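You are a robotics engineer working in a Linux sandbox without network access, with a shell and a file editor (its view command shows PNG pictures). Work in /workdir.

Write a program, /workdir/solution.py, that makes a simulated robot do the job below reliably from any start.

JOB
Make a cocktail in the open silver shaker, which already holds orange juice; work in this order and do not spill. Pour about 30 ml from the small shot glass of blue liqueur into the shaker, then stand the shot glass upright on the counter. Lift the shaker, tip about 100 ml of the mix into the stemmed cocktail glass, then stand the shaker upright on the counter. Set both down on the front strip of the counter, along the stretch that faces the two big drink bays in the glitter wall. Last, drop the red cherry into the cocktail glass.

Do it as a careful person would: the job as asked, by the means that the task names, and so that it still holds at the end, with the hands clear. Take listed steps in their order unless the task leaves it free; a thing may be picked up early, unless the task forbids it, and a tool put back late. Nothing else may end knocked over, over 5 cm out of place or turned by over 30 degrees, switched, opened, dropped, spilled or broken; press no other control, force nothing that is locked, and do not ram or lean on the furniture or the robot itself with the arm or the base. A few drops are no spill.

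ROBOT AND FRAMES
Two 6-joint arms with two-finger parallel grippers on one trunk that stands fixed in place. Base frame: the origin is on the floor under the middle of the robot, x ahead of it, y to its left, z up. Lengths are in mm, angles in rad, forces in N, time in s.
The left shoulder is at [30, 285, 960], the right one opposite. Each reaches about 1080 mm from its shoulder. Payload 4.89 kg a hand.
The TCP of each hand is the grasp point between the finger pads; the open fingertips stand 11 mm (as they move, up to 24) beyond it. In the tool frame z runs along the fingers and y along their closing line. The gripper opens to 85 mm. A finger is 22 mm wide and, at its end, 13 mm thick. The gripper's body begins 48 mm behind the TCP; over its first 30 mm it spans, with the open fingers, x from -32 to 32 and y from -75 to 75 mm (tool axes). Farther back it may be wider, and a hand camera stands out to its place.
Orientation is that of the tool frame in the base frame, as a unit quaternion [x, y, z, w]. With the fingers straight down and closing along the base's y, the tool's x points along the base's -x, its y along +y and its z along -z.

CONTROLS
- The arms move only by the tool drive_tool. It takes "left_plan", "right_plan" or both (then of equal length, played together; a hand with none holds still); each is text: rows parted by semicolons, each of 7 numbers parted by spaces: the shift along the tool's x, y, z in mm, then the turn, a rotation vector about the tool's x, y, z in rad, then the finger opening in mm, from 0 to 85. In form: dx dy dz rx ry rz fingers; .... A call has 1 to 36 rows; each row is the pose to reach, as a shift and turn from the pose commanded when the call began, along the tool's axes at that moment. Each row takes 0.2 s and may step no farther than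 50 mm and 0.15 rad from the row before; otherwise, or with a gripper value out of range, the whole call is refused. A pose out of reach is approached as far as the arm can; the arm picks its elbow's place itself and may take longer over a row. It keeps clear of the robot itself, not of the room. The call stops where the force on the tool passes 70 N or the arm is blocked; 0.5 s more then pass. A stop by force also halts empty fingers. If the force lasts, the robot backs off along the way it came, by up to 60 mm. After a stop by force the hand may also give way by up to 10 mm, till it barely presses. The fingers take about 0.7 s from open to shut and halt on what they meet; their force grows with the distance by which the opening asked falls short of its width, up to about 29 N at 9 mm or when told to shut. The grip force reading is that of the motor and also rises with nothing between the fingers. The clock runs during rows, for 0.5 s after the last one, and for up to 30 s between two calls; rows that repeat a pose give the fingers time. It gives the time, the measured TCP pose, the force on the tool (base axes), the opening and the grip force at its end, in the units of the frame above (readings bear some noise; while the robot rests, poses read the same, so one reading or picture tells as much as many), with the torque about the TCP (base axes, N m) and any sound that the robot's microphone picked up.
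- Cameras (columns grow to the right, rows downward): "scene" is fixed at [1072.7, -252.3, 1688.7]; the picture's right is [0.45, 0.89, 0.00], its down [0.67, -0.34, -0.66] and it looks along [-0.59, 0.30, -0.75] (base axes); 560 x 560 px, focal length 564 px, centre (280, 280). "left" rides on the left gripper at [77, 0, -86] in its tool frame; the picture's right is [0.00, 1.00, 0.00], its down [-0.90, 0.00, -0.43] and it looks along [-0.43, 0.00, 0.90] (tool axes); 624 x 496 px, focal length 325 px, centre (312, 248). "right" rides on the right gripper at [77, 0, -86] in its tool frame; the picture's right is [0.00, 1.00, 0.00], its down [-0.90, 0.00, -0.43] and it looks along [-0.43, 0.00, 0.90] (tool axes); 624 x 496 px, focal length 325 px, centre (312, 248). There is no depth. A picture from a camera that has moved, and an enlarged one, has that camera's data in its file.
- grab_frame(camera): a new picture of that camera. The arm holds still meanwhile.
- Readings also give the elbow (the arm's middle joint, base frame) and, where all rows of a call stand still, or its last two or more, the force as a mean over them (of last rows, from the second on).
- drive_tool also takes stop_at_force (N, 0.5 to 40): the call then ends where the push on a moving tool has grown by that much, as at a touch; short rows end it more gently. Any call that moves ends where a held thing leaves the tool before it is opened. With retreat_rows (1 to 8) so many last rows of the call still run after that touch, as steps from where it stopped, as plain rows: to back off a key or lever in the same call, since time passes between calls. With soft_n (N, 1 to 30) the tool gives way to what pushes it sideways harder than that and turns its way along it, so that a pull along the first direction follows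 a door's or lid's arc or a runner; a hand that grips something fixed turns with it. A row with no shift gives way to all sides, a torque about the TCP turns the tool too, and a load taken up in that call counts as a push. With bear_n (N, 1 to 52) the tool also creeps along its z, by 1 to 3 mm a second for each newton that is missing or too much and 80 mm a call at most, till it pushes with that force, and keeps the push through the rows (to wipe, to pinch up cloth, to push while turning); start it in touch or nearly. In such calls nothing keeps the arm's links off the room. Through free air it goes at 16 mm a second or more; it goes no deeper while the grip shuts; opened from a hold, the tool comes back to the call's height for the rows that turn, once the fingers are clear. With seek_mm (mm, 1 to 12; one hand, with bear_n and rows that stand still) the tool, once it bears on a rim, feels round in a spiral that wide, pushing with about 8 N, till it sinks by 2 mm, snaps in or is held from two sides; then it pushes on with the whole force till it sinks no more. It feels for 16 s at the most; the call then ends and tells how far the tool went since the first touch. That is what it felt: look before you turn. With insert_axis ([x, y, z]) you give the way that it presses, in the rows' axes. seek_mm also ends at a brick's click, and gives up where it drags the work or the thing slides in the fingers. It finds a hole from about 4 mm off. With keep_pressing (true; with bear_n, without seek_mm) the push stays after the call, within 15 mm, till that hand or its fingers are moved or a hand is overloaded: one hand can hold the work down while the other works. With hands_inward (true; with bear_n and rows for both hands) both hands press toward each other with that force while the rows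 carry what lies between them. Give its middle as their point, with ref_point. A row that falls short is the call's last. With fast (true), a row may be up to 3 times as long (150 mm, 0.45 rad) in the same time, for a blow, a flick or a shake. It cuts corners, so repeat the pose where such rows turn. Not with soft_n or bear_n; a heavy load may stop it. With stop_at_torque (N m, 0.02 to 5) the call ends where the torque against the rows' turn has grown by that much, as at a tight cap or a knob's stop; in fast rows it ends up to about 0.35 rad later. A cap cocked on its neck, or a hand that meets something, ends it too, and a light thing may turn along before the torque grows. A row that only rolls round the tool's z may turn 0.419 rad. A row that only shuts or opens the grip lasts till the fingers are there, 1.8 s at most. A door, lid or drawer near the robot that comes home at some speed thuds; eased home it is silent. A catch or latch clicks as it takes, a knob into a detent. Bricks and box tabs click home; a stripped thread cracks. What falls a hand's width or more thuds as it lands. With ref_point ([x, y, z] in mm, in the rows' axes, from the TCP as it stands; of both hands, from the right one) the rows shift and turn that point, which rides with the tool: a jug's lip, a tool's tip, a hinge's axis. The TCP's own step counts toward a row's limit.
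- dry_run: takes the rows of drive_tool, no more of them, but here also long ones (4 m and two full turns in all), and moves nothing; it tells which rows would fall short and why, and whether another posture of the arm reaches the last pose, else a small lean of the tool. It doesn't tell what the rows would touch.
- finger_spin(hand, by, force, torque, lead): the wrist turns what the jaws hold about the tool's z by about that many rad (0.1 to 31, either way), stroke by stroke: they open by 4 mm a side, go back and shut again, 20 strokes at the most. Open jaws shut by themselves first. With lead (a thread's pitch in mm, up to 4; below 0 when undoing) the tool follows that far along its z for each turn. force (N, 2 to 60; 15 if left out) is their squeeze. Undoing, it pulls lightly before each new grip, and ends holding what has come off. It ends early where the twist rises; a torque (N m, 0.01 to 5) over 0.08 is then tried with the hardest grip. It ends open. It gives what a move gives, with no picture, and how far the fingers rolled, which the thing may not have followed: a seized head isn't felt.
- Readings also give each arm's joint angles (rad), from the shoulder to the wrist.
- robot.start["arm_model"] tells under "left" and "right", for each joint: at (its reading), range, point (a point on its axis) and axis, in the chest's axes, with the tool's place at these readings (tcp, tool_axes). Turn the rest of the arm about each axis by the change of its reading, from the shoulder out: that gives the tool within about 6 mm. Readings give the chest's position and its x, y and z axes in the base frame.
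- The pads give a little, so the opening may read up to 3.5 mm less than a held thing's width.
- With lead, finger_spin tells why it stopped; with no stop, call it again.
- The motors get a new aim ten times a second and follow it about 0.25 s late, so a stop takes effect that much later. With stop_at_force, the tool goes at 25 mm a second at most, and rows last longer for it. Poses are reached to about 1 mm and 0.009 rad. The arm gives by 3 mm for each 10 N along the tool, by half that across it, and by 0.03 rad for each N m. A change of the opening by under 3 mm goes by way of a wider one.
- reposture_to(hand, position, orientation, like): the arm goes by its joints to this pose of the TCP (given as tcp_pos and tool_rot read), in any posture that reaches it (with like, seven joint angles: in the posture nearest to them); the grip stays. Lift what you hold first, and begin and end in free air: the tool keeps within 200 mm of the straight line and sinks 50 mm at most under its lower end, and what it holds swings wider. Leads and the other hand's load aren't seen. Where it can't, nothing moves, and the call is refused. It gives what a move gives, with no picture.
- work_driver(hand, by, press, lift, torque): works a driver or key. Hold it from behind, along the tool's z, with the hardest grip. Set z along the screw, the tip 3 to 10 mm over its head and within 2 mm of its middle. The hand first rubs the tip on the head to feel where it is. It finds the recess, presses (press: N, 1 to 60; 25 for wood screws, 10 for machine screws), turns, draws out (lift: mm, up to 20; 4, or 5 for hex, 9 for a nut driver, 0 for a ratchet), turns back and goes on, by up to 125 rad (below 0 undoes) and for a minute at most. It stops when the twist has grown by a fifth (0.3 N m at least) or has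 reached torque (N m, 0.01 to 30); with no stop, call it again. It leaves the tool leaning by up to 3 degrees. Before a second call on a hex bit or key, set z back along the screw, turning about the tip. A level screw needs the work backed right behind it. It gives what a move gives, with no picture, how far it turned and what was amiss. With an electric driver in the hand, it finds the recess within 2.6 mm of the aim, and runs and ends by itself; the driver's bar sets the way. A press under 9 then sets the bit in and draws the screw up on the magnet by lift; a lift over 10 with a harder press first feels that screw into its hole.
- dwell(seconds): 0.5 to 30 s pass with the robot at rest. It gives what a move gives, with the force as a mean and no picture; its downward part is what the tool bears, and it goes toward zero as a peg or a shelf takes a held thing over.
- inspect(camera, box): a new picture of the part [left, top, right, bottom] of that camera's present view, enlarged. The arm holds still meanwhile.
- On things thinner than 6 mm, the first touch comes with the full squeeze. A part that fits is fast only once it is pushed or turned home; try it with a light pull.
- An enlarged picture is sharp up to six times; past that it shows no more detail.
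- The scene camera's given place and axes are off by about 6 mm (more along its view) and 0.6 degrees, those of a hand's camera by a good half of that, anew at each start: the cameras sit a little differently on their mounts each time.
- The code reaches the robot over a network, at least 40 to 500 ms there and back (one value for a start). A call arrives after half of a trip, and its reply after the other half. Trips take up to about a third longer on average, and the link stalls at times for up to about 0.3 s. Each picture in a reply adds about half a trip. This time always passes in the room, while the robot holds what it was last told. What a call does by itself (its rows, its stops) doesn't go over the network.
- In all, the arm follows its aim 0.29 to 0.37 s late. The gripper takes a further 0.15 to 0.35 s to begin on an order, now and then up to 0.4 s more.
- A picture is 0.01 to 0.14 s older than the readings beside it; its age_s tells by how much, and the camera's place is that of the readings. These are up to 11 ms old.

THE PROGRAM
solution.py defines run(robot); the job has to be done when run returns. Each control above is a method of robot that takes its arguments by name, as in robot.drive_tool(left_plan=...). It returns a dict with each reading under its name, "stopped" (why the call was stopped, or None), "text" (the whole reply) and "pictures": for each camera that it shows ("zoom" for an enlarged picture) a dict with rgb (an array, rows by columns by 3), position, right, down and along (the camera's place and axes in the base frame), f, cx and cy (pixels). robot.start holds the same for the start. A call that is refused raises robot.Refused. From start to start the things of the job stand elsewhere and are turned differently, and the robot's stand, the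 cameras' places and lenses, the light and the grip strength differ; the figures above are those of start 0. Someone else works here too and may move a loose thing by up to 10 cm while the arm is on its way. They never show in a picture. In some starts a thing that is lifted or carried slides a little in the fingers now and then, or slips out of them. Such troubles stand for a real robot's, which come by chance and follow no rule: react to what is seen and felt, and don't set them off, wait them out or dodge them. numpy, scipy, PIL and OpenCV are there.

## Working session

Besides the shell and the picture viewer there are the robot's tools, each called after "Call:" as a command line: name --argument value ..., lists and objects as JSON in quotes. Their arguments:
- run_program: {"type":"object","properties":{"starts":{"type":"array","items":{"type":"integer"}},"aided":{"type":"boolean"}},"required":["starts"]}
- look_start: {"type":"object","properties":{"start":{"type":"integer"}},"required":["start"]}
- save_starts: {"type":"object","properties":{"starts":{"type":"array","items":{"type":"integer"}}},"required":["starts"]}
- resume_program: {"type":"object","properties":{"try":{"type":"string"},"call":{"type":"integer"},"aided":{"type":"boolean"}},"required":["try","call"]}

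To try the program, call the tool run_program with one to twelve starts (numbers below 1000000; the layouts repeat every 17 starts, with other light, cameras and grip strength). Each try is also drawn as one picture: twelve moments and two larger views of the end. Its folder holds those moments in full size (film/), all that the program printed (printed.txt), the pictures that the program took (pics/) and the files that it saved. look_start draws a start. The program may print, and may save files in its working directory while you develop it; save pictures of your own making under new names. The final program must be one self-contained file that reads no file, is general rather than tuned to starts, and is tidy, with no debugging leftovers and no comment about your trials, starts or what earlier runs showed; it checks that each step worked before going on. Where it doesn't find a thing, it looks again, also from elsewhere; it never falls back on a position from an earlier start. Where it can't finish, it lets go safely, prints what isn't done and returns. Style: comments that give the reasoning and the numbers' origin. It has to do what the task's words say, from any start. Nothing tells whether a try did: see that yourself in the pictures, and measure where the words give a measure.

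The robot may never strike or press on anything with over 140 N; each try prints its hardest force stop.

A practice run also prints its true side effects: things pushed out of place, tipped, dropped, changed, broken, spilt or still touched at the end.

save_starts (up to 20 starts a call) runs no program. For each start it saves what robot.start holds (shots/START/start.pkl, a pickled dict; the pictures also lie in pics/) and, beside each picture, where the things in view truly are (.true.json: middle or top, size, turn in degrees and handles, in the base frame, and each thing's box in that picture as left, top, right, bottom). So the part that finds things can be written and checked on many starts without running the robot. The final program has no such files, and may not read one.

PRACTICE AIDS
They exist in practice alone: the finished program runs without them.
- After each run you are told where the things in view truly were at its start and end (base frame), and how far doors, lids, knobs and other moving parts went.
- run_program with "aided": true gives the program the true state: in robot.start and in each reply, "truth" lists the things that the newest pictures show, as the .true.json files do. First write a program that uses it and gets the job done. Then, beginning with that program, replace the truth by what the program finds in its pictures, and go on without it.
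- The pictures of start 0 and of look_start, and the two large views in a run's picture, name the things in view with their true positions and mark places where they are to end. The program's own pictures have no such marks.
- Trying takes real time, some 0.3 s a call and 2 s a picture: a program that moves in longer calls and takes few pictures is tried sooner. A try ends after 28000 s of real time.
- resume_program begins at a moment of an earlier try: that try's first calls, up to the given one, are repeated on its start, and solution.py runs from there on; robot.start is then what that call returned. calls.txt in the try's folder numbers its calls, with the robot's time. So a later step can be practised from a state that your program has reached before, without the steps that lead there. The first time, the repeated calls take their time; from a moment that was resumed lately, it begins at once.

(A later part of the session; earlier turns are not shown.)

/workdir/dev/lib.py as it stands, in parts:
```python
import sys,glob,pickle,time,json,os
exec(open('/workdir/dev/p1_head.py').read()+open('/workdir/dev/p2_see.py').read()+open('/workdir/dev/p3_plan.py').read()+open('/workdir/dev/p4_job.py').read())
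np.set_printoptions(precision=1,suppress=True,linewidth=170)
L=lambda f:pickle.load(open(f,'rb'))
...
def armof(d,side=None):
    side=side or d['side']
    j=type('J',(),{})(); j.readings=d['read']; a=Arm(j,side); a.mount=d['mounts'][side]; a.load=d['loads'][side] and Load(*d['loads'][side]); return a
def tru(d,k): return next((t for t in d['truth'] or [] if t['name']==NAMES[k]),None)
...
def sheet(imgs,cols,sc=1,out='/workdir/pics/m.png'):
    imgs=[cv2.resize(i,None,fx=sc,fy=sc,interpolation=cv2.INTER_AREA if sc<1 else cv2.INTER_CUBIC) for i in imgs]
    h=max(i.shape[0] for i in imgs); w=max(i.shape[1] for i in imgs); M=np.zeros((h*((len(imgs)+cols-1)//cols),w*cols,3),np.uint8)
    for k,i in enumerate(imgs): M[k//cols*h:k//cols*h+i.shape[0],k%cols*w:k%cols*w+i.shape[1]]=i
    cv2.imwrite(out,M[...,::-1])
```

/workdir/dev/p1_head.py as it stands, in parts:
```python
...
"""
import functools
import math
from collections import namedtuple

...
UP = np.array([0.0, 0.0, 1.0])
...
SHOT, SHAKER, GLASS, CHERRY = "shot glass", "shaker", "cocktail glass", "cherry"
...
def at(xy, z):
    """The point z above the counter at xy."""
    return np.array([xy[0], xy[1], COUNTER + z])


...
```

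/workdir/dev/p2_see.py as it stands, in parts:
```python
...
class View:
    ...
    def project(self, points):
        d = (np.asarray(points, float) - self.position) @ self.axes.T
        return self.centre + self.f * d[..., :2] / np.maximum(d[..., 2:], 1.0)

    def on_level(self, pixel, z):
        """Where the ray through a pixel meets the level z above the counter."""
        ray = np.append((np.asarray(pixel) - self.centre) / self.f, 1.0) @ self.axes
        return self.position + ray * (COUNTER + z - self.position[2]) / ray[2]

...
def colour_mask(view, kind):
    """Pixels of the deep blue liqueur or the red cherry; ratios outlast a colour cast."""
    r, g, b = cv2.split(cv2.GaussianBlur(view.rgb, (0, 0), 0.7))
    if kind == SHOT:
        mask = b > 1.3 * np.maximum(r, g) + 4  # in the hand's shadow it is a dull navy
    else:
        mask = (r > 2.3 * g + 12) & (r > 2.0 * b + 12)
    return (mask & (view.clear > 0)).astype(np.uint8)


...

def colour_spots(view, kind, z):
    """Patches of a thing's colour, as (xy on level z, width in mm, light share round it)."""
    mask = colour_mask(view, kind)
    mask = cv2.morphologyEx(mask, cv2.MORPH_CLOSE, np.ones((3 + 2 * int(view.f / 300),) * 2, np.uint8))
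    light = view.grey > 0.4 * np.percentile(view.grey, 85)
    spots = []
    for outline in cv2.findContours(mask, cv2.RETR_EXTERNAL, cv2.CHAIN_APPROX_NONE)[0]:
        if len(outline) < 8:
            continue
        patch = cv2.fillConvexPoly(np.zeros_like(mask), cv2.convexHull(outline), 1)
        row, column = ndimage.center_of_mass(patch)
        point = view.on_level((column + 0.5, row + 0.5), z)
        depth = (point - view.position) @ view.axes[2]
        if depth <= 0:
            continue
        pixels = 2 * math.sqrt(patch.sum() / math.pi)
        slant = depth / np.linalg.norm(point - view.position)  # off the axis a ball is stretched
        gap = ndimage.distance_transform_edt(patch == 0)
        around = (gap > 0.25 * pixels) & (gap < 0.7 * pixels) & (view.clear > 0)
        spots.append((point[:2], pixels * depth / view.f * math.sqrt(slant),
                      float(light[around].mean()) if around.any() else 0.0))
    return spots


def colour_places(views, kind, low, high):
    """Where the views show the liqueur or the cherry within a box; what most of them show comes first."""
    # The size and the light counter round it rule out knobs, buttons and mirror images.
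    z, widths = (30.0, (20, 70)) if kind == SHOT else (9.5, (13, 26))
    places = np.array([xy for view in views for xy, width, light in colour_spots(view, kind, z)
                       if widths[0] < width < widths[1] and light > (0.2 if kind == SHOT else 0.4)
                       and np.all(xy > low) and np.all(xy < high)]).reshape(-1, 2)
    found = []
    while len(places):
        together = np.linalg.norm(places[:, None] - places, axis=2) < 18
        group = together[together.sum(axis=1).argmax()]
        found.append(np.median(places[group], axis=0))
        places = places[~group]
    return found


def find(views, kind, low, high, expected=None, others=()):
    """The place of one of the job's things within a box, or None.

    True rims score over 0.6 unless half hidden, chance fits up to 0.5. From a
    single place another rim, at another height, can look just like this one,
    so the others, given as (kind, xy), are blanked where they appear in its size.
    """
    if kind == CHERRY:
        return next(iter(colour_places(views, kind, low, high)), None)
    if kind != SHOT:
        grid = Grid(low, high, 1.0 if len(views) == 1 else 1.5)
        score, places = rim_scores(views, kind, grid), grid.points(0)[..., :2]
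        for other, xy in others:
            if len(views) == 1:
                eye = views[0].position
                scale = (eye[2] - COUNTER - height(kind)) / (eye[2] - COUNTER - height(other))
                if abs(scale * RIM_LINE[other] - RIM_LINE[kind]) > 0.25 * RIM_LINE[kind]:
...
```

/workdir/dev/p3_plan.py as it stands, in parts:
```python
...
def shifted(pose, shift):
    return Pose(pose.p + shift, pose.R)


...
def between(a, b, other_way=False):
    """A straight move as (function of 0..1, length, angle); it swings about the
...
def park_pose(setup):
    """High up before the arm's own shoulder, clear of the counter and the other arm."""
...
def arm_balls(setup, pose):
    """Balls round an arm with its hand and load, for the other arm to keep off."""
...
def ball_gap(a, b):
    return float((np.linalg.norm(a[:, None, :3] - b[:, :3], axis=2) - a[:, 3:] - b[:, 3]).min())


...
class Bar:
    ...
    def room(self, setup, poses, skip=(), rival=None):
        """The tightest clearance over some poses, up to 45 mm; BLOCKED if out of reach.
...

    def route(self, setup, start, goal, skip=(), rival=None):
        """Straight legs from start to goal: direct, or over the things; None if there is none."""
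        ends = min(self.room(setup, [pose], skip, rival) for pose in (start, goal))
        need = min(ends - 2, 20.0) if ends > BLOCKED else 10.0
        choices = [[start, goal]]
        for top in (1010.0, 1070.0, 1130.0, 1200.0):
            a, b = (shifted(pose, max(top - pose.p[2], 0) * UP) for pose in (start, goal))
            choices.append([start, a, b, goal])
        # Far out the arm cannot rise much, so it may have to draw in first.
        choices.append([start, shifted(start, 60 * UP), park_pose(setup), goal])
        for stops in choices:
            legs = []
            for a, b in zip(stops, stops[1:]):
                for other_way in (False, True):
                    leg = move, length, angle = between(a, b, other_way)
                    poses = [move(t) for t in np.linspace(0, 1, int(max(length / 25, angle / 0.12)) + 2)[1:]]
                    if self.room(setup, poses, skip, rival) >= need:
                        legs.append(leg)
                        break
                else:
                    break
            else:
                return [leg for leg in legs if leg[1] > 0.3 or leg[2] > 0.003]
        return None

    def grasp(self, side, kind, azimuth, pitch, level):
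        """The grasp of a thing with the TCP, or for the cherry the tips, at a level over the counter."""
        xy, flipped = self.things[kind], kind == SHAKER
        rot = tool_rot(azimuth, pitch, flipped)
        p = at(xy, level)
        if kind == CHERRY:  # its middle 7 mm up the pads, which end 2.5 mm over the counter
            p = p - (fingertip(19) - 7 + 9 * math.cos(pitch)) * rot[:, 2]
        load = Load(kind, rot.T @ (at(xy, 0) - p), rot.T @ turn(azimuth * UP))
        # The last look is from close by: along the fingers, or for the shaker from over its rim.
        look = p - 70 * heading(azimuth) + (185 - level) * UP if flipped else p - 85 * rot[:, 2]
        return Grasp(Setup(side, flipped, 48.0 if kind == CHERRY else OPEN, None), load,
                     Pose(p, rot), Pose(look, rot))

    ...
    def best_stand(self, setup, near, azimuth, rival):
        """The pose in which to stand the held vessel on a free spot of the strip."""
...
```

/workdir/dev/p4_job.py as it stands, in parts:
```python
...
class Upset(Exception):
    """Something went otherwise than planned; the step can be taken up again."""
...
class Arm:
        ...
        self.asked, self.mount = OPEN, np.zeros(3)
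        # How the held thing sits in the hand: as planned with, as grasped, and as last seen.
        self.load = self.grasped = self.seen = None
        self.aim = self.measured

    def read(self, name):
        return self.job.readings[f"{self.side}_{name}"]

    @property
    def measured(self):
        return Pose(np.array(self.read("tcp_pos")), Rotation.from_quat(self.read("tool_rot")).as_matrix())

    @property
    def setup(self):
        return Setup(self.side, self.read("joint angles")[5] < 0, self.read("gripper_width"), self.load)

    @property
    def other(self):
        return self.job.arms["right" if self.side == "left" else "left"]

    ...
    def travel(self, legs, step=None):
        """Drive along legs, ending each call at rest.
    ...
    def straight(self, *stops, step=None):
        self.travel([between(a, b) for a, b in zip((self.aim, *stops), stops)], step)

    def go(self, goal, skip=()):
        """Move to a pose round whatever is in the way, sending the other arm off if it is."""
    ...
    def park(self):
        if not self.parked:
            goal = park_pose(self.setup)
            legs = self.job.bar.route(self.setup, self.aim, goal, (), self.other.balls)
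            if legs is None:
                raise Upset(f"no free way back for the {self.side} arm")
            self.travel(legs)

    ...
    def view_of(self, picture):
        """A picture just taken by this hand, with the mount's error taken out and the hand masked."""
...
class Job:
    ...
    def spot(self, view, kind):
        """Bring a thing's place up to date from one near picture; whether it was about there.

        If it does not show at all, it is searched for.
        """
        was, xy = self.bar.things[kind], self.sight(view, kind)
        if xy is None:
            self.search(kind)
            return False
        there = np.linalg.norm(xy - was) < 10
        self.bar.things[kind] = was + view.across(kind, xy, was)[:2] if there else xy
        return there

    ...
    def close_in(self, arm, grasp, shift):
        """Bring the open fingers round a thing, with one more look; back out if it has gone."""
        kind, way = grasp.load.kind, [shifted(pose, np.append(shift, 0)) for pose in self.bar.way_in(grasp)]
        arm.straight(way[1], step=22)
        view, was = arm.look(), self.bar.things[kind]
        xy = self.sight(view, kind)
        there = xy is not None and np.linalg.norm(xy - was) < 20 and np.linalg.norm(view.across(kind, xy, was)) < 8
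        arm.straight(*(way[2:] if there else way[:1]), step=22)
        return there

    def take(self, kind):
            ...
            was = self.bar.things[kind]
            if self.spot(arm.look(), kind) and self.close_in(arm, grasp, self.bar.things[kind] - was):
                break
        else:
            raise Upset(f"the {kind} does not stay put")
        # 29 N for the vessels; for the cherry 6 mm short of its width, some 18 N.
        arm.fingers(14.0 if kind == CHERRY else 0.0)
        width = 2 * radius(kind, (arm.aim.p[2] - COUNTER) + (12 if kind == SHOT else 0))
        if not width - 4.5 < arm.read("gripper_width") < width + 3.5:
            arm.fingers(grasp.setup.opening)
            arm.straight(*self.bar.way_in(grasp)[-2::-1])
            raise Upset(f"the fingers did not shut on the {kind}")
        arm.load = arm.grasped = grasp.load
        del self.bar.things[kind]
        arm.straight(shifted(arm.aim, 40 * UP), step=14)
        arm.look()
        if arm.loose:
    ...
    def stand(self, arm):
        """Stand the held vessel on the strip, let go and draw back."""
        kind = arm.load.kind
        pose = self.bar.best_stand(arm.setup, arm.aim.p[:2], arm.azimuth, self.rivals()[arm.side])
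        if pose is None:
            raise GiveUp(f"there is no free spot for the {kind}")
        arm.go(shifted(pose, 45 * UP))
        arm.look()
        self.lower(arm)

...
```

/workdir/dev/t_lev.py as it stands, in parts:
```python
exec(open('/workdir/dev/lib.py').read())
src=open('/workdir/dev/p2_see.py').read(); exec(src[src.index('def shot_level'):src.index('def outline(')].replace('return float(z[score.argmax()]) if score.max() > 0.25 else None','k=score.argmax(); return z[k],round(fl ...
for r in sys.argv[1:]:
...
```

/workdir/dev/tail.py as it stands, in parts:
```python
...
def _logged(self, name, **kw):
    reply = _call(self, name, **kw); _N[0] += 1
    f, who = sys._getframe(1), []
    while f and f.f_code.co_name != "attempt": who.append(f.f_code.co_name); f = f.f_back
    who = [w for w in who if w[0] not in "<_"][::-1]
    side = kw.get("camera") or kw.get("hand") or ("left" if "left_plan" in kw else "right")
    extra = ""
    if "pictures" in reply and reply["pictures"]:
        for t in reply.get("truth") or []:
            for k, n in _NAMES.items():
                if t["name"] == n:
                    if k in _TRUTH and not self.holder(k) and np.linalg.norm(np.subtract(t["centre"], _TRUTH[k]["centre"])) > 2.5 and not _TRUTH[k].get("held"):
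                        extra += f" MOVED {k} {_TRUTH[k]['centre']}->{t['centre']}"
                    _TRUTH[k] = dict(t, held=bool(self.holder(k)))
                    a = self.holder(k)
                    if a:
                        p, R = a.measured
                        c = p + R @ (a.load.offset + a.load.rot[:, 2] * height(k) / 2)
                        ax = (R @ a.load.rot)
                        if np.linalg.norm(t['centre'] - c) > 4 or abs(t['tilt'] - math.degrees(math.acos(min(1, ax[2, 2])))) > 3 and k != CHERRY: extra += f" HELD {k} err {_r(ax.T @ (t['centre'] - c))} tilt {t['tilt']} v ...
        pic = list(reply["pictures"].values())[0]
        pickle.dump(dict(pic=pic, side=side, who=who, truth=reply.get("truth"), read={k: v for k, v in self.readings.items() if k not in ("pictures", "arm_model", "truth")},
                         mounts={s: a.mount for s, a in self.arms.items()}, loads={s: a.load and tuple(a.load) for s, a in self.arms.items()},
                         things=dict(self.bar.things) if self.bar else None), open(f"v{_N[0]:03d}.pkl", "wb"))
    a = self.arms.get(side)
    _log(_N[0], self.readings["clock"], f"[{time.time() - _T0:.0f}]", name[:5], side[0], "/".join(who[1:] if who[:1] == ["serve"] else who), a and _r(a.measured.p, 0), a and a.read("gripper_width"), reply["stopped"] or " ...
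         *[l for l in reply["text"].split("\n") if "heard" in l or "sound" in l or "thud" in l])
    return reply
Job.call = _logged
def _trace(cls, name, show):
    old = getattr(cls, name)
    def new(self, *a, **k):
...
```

```bash
cd /workdir && grep -v '#' runs/014_start11/log.txt | sed -n 12,19p | awk '{$3="";print}' | cut -c1-100; cat > dev/t_x.py <<'E'
exec(open('/workdir/dev/lib.py').read())
for r,n in (('014_start5',None),('014_start10',None),('014_start14',None),('014_start12',None)):
    lines=[l for l in open(f'/workdir/runs/{r}/log.txt') if 'drive' in l and 'go/' in l and ('over_glass' in l or 'stand' in l)]
    fs=sorted(glob.glob(f'/workdir/runs/{r}/v*.pkl')); print(r,[f[-7:-4] for f in fs[-5:]])
    d=[L(f) for f in fs]; print([x['who'][-3:] for x in d[-3:]])
E
python3 dev/t_x.py; ls runs/014_start5 | grep -v pkl; tail -8 runs/014_start12/log.txt | cut -c1-150
```

```text
12 19.0  grab_ l take/new/look [725.0, 496.0, 926.0] 85.4
13 21.3  drive l take/close_in/straight/travel/follow [764.0, 507.0, 853.0] 85.4
14 21.3  grab_ l take/close_in/new/look [764.0, 507.0, 853.0] 85.4
15 24.3  drive l take/fingers/follow [765.0, 507.0, 853.0] 50.0
16 26.7  drive l take/fingers/follow [765.0, 507.0, 853.0] 85.3
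17 28.0  drive l take/straight/travel/follow [726.0, 496.0, 927.0] 85.3
18 29.3  drive l take/go/travel/follow [724.0, 495.0, 927.0] 85.3
19 29.3  grab_ l take/new/look [724.0, 495.0, 927.0] 85.3
014_start5 ['034', '038', '040', '044', '052']
[['close_in', 'new', 'look'], ['take', 'new', 'look'], ['stand', 'new', 'look']]
014_start10 ['034', '038', '040', '044', '052']
[['close_in', 'new', 'look'], ['take', 'new', 'look'], ['stand', 'new', 'look']]
014_start14 ['035', '039', '041', '045', '053']
[['close_in', 'new', 'look'], ['take', 'new', 'look'], ['stand', 'new', 'look']]
014_start12 ['071', '073', '074', '077', '085']
[['read_glass', 'view_glass', 'look_closely'], ['read_glass', 'view_glass', 'look_closely'], ['stand', 'new', 'look']]
calls.txt
film
film.png
log.txt
pics
printed.txt
solution.py
84 171.8 [750] drive r run/wind_up/stand/go/travel/follow [782.0, 150.0, 959.0] 73.2   
85 171.8 [753] grab_ r run/wind_up/stand/new/look [782.0, 150.0, 959.0] 73.2    HELD shaker err [2.2, -0.6, 1.6] tilt 5 vs 0
   # look ([0.25, 0.38, 0.39], [4.4, -1.6, 3.4], [2.0, 0.0], 6.9) cpu 0.9
86 174.0 [758] drive r run/wind_up/stand/lower/straight/travel/follow [781.0, 153.0, 958.0] 73.2   
87 178.1 [765] drive r run/wind_up/stand/lower/follow [780.0, 154.0, 912.0] 73.2 stopped in row 17 (right hand): the force on the tool changed by as m
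88 180.2 [771] drive r run/wind_up/stand/lower/fingers/follow [780.0, 154.0, 912.0] 85.0   
89 183.3 [776] drive r run/wind_up/stand/lower/straight/travel/follow [707.0, 133.0, 1017.0] 85.0   
90 187.6 [783] drive r run/wind_up/park/travel/follow [521.0, -344.0, 1152.0] 85.0   
```

View /workdir/runs/014_start14/film.png

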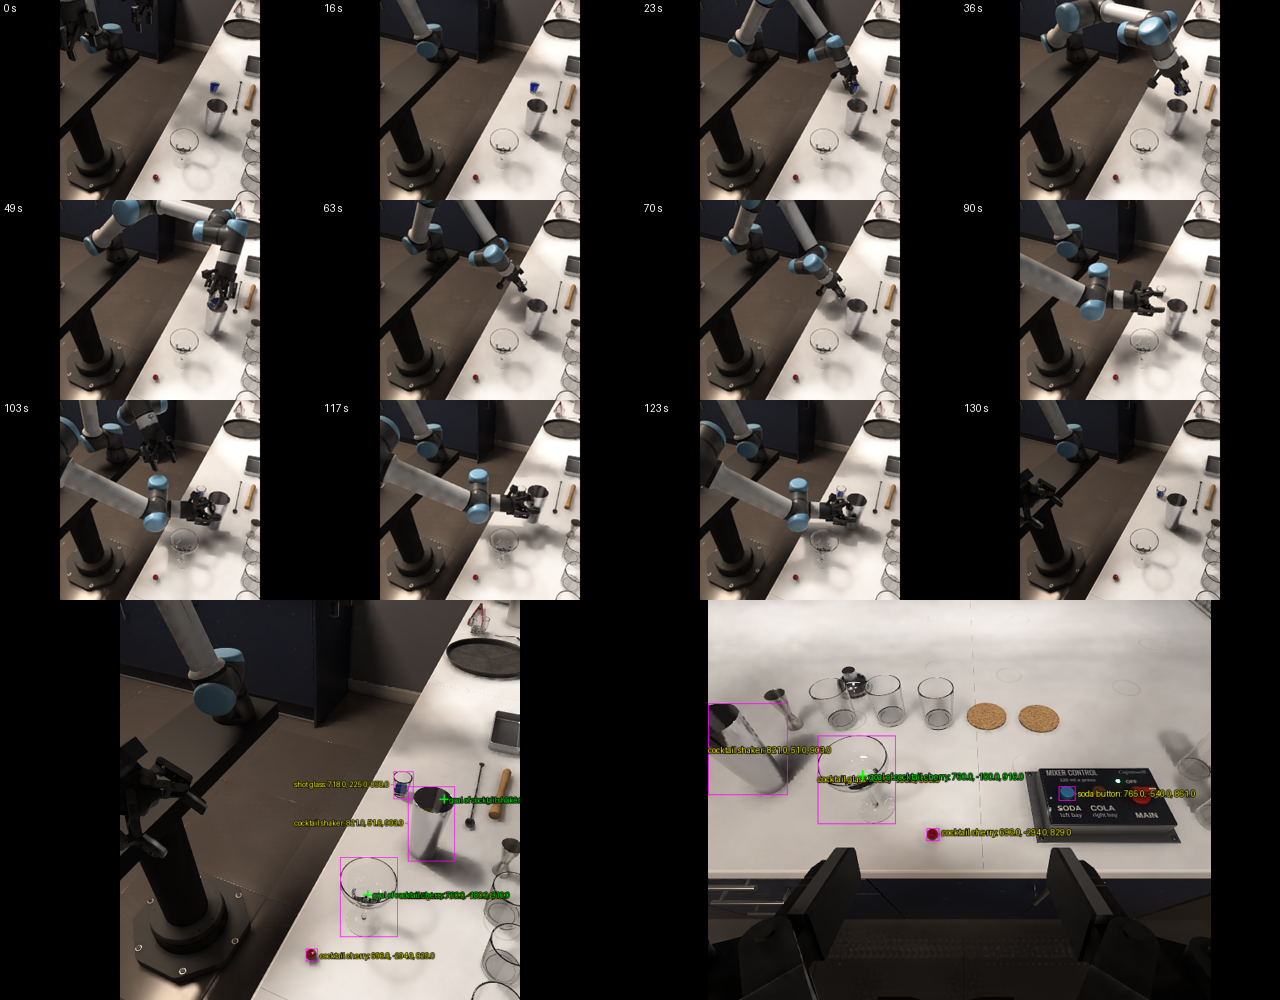

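```bash
cd /workdir && cat > dev/t_x.py <<'E'
exec(open('/workdir/dev/lib.py').read())
out=[]
for r in sys.argv[1:]:
  n=0
  for f in sorted(glob.glob(f'/workdir/runs/{r}/v*.pkl')):
    d=L(f)
    if 'garnish' not in d['who'] or 'take' not in d['who'] or d['loads'][d['side']]: continue
    a=armof(d); v=a.view_of(d['pic']); xy=np.array(tru(d,CHERRY)['centre'][:2])
    print(r,f[-7:-4],[(s[0]-xy,round(s[1]),round(s[2],2)) for s in colour_spots(v,CHERRY,9.5) if np.linalg.norm(s[0]-xy)<30])
    img=np.clip(v.rgb,0,255).astype(np.uint8); m=colour_mask(v,CHERRY); i2=img.copy(); i2[m>0]=(255,255,0); i2[v.clear==0]//=2; out.append(i2); n+=1
    if n>1: break
sheet(out[:4],2,.7)
E
python3 dev/t_x.py 014_start15 014_start8 014_start13 013_start3 013_start7 013_start9 012_start1
```

```text
014_start15 086 [(array([-1.1, -0.8]), 17, 0.67)]
014_start15 088 [(array([-0.3, -1.4]), 18, 0.39)]
014_start8 096 [(array([0.7, 1.6]), 17, 1.0)]
014_start8 098 [(array([2.2, 0.7]), 19, 0.84)]
014_start13 086 [(array([-5.8,  3.9]), 14, 0.79)]
014_start13 088 [(array([-5.4,  3.5]), 14, 0.78)]
013_start3 134 [(array([0.9, 0.4]), 17, 0.98)]
013_start3 136 [(array([1.8, 0.6]), 16, 0.61)]
013_start7 104 [(array([-0.3, -0. ]), 17, 1.0)]
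013_start7 106 [(array([ 2.1, -0.6]), 18, 0.99)]
013_start9 109 [(array([ 0.4, -0.2]), 17, 1.0)]
013_start9 111 [(array([ 3.1, -0.4]), 18, 0.85)]
012_start1 107 [(array([ 0.4, -0.3]), 17, 1.0)]
012_start1 109 [(array([ 1., -1.]), 18, 1.0)]
```

View /workdir/pics/m.png

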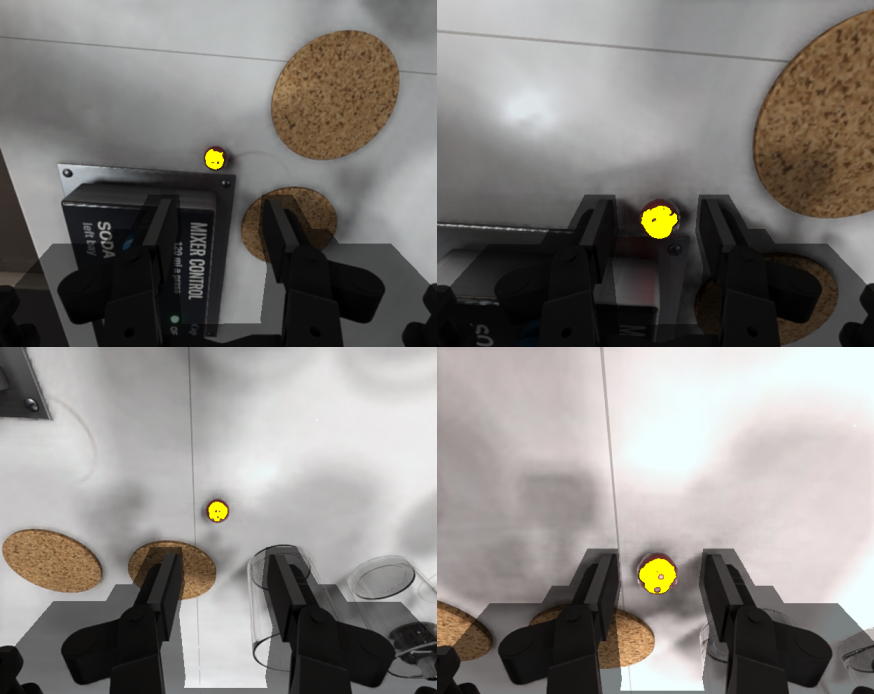

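```bash
cd /workdir && cat > dev/t_y.py <<'E'
exec(open('/workdir/dev/lib.py').read())
out=[]
for r in sys.argv[1:]:
  n=0
  for f in sorted(glob.glob(f'/workdir/runs/{r}/v*.pkl')):
    d=L(f)
    if 'garnish' not in d['who'] or 'take' not in d['who'] or d['loads'][d['side']]: continue
    a=armof(d); v=a.view_of(d['pic']); xy=np.array(tru(d,CHERRY)['centre'][:2])
    u=v.project(at(xy,9.5)); k=int(18*v.f/np.linalg.norm(at(xy,9.5)-v.position)); sl=np.s_[int(u[1])-k:int(u[1])+k,int(u[0])-k:int(u[0])+k]
    img=np.clip(v.rgb*1.4,0,255).astype(np.uint8)[sl]; m=colour_mask(v,CHERRY)[sl]
    img=cv2.resize(img,(200,200),interpolation=cv2.INTER_CUBIC); m=cv2.resize(m,(200,200),interpolation=cv2.INTER_NEAREST)
    cv2.drawContours(img,cv2.findContours(m,cv2.RETR_EXTERNAL,cv2.CHAIN_APPROX_NONE)[0],-1,(0,255,0),1); out.append(img); n+=1
    if n>1: break
sheet(out,6,1)
E
python3 dev/t_y.py 014_start15 014_start8 014_start13 013_start3 013_start7 013_start9
```

```text
(no output)
```

View /workdir/pics/m.png

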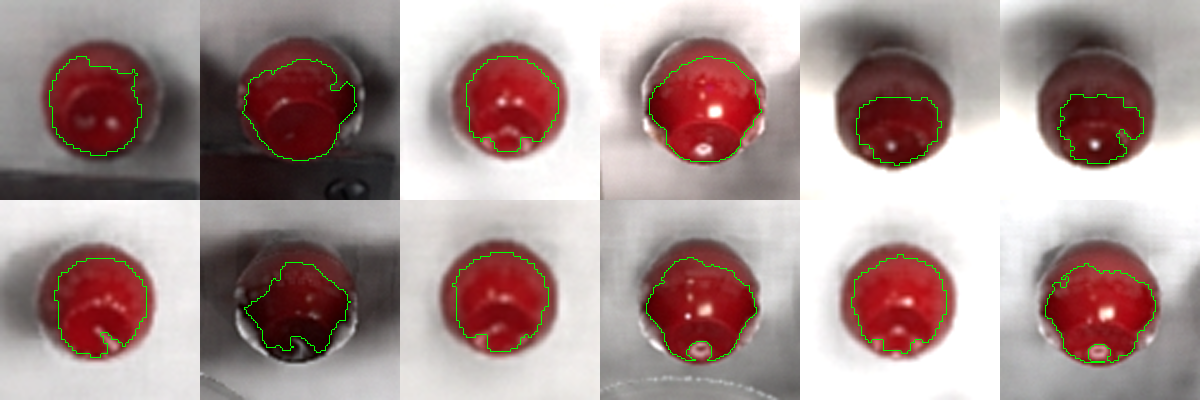

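```bash
cd /workdir && cat > dev/ed.py <<'E'
def sub(f,a,b):
    f='/workdir/dev/'+f; s=open(f).read(); assert s.count(a)==1,(f,a,s.count(a)); open(f,'w').write(s.replace(a,b))
def span(f,a,b,new):
    f='/workdir/dev/'+f; s=open(f).read(); i=s.index(a); j=s.index(b,i); open(f,'w').write(s[:i]+new+s[j:])
E
python3 - <<'E'
exec(open('/workdir/dev/ed.py').read())
sub('p2_see.py','''        mask = (r > 2.3 * g + 12) & (r > 2.0 * b + 12)
''','''        # The cherry is deep red only in its middle. Cork and wood have less blue than green.
        core, pale = (r > 2.3 * g + 12) & (r > 2.0 * b + 12), (r > 1.3 * np.maximum(g, b) + 4) & (g < 1.2 * b + 4)
        mask = ndimage.binary_propagation(core, mask=core | pale)
''')
span('p2_see.py','def colour_places(','    found = []','''def colour_places(views, kind, low, high, expected=None):
    """Where the views show the liqueur or the cherry within a box; what most of them show comes first."""
    # The size and the light counter round it rule out knobs, buttons and mirror images.
    # Right at the expected place the hand's shadow may darken the counter.
    z, widths, least = (30.0, (20, 70), 0.2) if kind == SHOT else (9.5, (14, 28), 0.35)
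    places = np.array([xy for view in views for xy, width, light in colour_spots(view, kind, z)
                       if widths[0] < width < widths[1] and np.all(xy > low) and np.all(xy < high)
                       and (light > least or (expected is not None and np.linalg.norm(xy - expected) < 15))])
''')
sub('p2_see.py','return next(iter(colour_places(views, kind, low, high)), None)','''places = colour_places(views, kind, low, high, expected)
        if expected is not None:
            places.sort(key=lambda xy: np.linalg.norm(xy - expected))
        return places[0] if places else None''')
span('p3_plan.py','    def route(','    def grasp(','''    def route(self, setup, start, goal, rival):
        """Straight legs from start to goal: direct, or over the things; None if there is none.

        The way keeps 20 mm from everything, or near a tight end as much as that end has.
        """
        ends = [(max(self.room(setup, [pose], (), rival), -30), pose.p) for pose in (start, goal)]
        if ends[1][0] < min(self.room(setup, [goal]), 3):
            return None  # the other arm is there
        choices = [[start, goal]]
        for top in (1010.0, 1070.0, 1130.0, 1200.0):
            a, b = (shifted(pose, max(top - pose.p[2], 0) * UP) for pose in (start, goal))
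            choices.append([start, a, b, goal])
        # Far out the arm cannot rise much, so it may have to draw in first.
        choices.append([start, shifted(start, 60 * UP), park_pose(setup), goal])

        def free(leg, widening):
            move, length, angle = leg
            for pose in map(move, np.linspace(0, 1, int(max(length / 25, angle / 0.12)) + 2)[1:]):
                need = min(20.0, *(room - 2 + widening * np.linalg.norm(pose.p - p) for room, p in ends))
                if self.room(setup, [pose], (), rival) < need:
                    return False
            return True

        for widening, stops in itertools.product((0.15, 0.0), choices):
            legs = []
            for a, b in zip(stops, stops[1:]):
                leg = next((leg for leg in (between(a, b), between(a, b, True)) if free(leg, widening)), None)
                if leg is None:
                    break
                legs.append(leg)
            else:
                return [leg for leg in legs if leg[1] > 0.3 or leg[2] > 0.003]
        return None

''')
sub('p1_head.py','import functools\n','import functools\nimport itertools\n')
span('p4_job.py','    def go(','    @property\n    def parked','''    def go(self, goal):
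        """Move to a pose round whatever is in the way, sending the other arm off if it is."""
        legs = self.job.bar.route(self.setup, self.aim, goal, self.other.balls)
        if legs is None and not self.other.parked:
            self.other.park()
            legs = self.job.bar.route(self.setup, self.aim, goal, self.other.balls)
        if legs is None:
            raise Upset(f"no free way for the {self.side} arm")
        self.travel(legs)

''')
sub('p4_job.py','legs = self.job.bar.route(self.setup, self.aim, goal, (), self.other.balls)','legs = self.job.bar.route(self.setup, self.aim, goal, self.other.balls)')
sub('p4_job.py','''        arm.straight(*(way[2:] if there else way[:1]), step=22)
''','''        if there and kind == SHOT and np.linalg.norm(xy - was) > 2:  # from so near its outline is good to 1 mm
            way.append(shifted(way[1], np.append(xy - was, 0)))
        arm.straight(*(way[2:] if there else way[:1]), step=22)
''')
sub('p4_job.py','< width + 3.5:','< width + 5.5:')
sub('p4_job.py','''        arm.straight(*(way[2:] if there else way[:1]), step=22)
''','''        arm.straight(*(way[2:] if there else way[:1]), step=22)
''')
sub('p4_job.py','''        kind = arm.load.kind
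        pose = self.bar.best_stand(''','''        kind = arm.load.kind
        arm.other.park()
        pose = self.bar.best_stand(''')
sub('p4_job.py','there = np.linalg.norm(xy - was) < 10','there = bool(np.linalg.norm(xy - was) < 10)')
sub('tail.py','''    a = self.arms.get(side)
''','''    a = self.arms.get(side)
    if name == "drive_tool" and self.bar:
        g = ball_gap(*(arm_balls(b.setup, b.measured) for b in self.arms.values()))
        if g < 40: extra += f" ARMGAP {g:.0f}"
        if "short" in reply["text"] or "clear of" in reply["text"]: extra += " # " + reply["text"][:200].replace("\\n", " ")
''')
E
grep -n "\.go(" dev/p4_job.py | grep -v "go(post)\|go(pose)" ; python3 dev/t_x.py 014_start15 014_start8 014_start13 013_start3 013_start9 | tr '\n' ' '; python3 dev/t_reg.py 011_start0 011_start4 012_start1 013_start3 014_start{5,8,10,11,12,13,14,15}
```

```text
355:            arm.go(grasp.look)
384:        arm.go(shifted(pose, 45 * UP))
454:            arm.go(shifted(self.bar.pour_poses(arm.load, pour, [0.0])[0], 60 * UP))
513:                arm.go(self.bar.pour_poses(arm.load, pour, [0.0])[0])
560:            arm.go(shifted(drop, 70 * UP))  # from here the camera sees the rim beyond the tips
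014_start15 086 [(array([-0.6, -0. ]), 20, 0.71)] 014_start15 088 [(array([-4. , -6.3]), 28, 0.49)] 014_start8 096 [(array([0.2, 1.4]), 20, 1.0)] 014_start8 098 [(array([0.8, 0.7]), 21, 0.85)] 014_start13 086 [(array([-1.8,  2.4]), 20, 0.98)] 014_start13 088 [(array([-1.9,  2. ]), 20, 0.97)] 013_start3 134 [(array([ 0.7, -0.2]), 20, 1.0)] 013_start3 136 [(array([ 0.1, -0.6]), 20, 0.81)] 013_start9 109 [(array([ 0. , -0.2]), 20, 1.0)] 013_start9 111 [(array([ 1.2, -0.2]), 21, 0.84)] 011_start0 576.0 -375.0 [-1  0] [-1  1] [-1  2] [1 2] [42.5,18.0,('c',1.2)]
011_start4 576.0 -325.0 [-2  0] [0 0] [0 0] [ 0 -1] [41.9,19.1,15.1,('c',0.4)]
012_start1 576.0 -375.0 [-1  1] [-1  0] [1 2] [0 2] [41.2,15.4,-,-,-,-,13,86,92,97,('c',0.5),('c',0.7)]
013_start3 576.0 -385.0 [ 1 -1] [1 0] [ 0 -1] [ 2 -1] [41.5,15.9,-,-,-,-,69,88,91,97,97,('c',0.7),('c',0.6)]
014_start5 578.0 -435.0 [ 2 -2] [ 0 -1] [2 0] [ 2 -1] [41.5,11.1]
014_start8 622.0 -315.0 [1 0] [1 2] [-1  2] [0 2] [42.2,12.3,-,-,-,-,35,84,95,103,('c',1.4),('c',1.0)]
014_start10 622.0 -385.0 [2 0] [1 0] [-1  0] [1 0] [42.2,12.1]
014_start11 622.0 -435.0 [5 2] [-1  1] [-1  2] [-1  1] [42.2,12.6,-,-,-,-,29,94,94,('c',0.9),('c',0.9),('c',0.4),('c',1.0),('c',0.5)]
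014_start12 622.0 -325.0 [2 1] [0 1] [-2  1] [-2  1] [41.9,12.1,-,-,-,-,35,89,92,97,103]
014_start13 576.0 -335.0 [-1 -2] [ 1 -1] [ 1 -1] [ 0 -3] [41.2,10.4,-,-,-,-,46,81,89,95,102,('c',3.0),('c',2.7),('c',3.9)]
014_start14 622.0 -425.0 [-1  0] [1 3] [1 1] [2 3] [41.2,12.8]
014_start15 578.0 -375.0 [2 2] [2 2] [ 2 -1] [ 4 -2] [41.2,10.4,-,-,-,-,44,89,92,97,102,('c',0.6),('c',7.5),('c',0.5),('c',False),('c',0.6),('c',False),('c',0.5),('c',6.9),('c',0.4),('c',False),('c',0.8),('c',7.4),('c',0.8),('c',False),('c',0.7),('c',False),('c',0.6),('c',6.9),('c',0.7),('c',2.0),('c',0.6),('c',False),('c',0.7),('c',False),('c',0.5),('c',False),('c',0.6),('c',7.1),('c',0.9),('c',False),('c',0.6),('c',False),('c',0.5),('c',False),('c',0.5),('c',False),('c',0.5),('c',False),('c',0.6),('c',False),('c',0.7),('c',0.7),('c',0.6),('c',False),('c',0.6),('c',7.1),('c',0.8),('c',False),('c',0.7),('c',7.5)]
```

```bash
cd /workdir && python3 - <<'E'
exec(open('/workdir/dev/ed.py').read())
span('p2_see.py','def colour_spots(','def colour_places(','''def colour_spots(view, kind, z):
    """Patches of a thing's colour, as (xy on level z, width in mm, light share round it).

    A patch is measured by the largest circle within it, so a mirror image that hangs on does no harm.
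    """
    mask = colour_mask(view, kind)
    mask = cv2.morphologyEx(mask, cv2.MORPH_CLOSE, np.ones((3 + 2 * int(view.f / 300),) * 2, np.uint8))
    light = view.grey > 0.4 * np.percentile(view.grey, 85)
    spots = []
    for border in cv2.findContours(mask, cv2.RETR_EXTERNAL, cv2.CHAIN_APPROX_NONE)[0]:
        if len(border) < 8:
            continue
        patch = cv2.fillPoly(np.zeros_like(mask), [cv2.convexHull(border) if kind == SHOT else border], 1)
        inside, outside = (cv2.distanceTransform(m, cv2.DIST_L2, 5) for m in (patch, 1 - patch))
        row, column = ndimage.center_of_mass(np.maximum(inside - 0.75 * inside.max(), 0))
        point = view.on_level((column + 0.5, row + 0.5), z)
        depth, pixels = (point - view.position) @ view.axes[2], 2 * float(inside.max())
        around = (outside > 0.25 * pixels) & (outside < 0.7 * pixels) & (view.clear > 0)
        if depth > 0 and around.any():
            spots.append((point[:2], pixels * depth / view.f, float(light[around].mean())))
    return spots


''')
sub('p2_see.py','(30.0, (20, 70), 0.2) if kind == SHOT else (9.5, (14, 28), 0.35)','(30.0, (17, 60), 0.2) if kind == SHOT else (9.5, (13, 26), 0.35)')
E
cat > dev/t_col.py <<'E'
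exec(open('/workdir/dev/lib.py').read())
R={(k,t):[] for k in (SHOT,CHERRY) for t in (0,1)}
for r in sys.argv[1:]:
  D=[L(f) for f in sorted(glob.glob(f'/workdir/runs/{r}/v*.pkl'))]; m=D[-1]['mounts']; n=0
  for d in D:
    if not('survey' in d['who'] or ('take' in d['who'] and not d['loads'][d['side']])): continue
    n+=1
    if n>22: break
    d['mounts']=m; v=armof(d).view_of(d['pic'])
    for k,z in ((SHOT,30.),(CHERRY,9.5)):
        T=tru(d,k)
        for xy,w,l in colour_spots(v,k,z):
            if not(520<xy[0]<1100 and -600<xy[1]<700): continue
            e=np.linalg.norm(xy-T['centre'][:2]) if T else 999
            R[k,int(e<25)].append((round(w),round(l,2),round(e,1),r[4:],xy.round()))
for k in (SHOT,CHERRY):
    a=np.array([x[:3] for x in R[k,1]]); print(k,len(a),'true pct w,l,e',[np.percentile(a[:,i],(0,3,10,50,90,100)).round(2).tolist() for i in range(3)])
    lo,hi,ll=(17,60,.2) if k==SHOT else (13,26,.35)
    f=[x for x in R[k,0] if lo<x[0]<hi and x[1]>ll]; print(' false',len(f),f[:10])
E
python3 dev/t_col.py 011_start{0,2,4} 012_start1 013_start{3,7,9} 014_start{5,8,10,11,12,13,14,15}
```

```text
shot glass 93 true pct w,l,e [[2.0, 7.52, 24.8, 42.0, 48.0, 51.0], [0.0, 0.33, 0.56, 0.95, 1.0, 1.0], [1.5, 2.98, 4.26, 8.5, 19.86, 23.4]]
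 false 3 [(18, 0.69, np.float64(41.6), 'start7', array([978., 139.])), (51, 0.59, np.float64(26.6), 'start10', array([831., 187.])), (52, 0.93, np.float64(25.5), 'start15', array([733., 261.]))]
cherry 95 true pct w,l,e [[2.0, 15.1, 18.0, 19.0, 20.0, 22.0], [0.37, 0.4, 0.7, 1.0, 1.0, 1.0], [0.1, 0.38, 0.6, 2.1, 4.36, 17.7]]
 false 0 []
```

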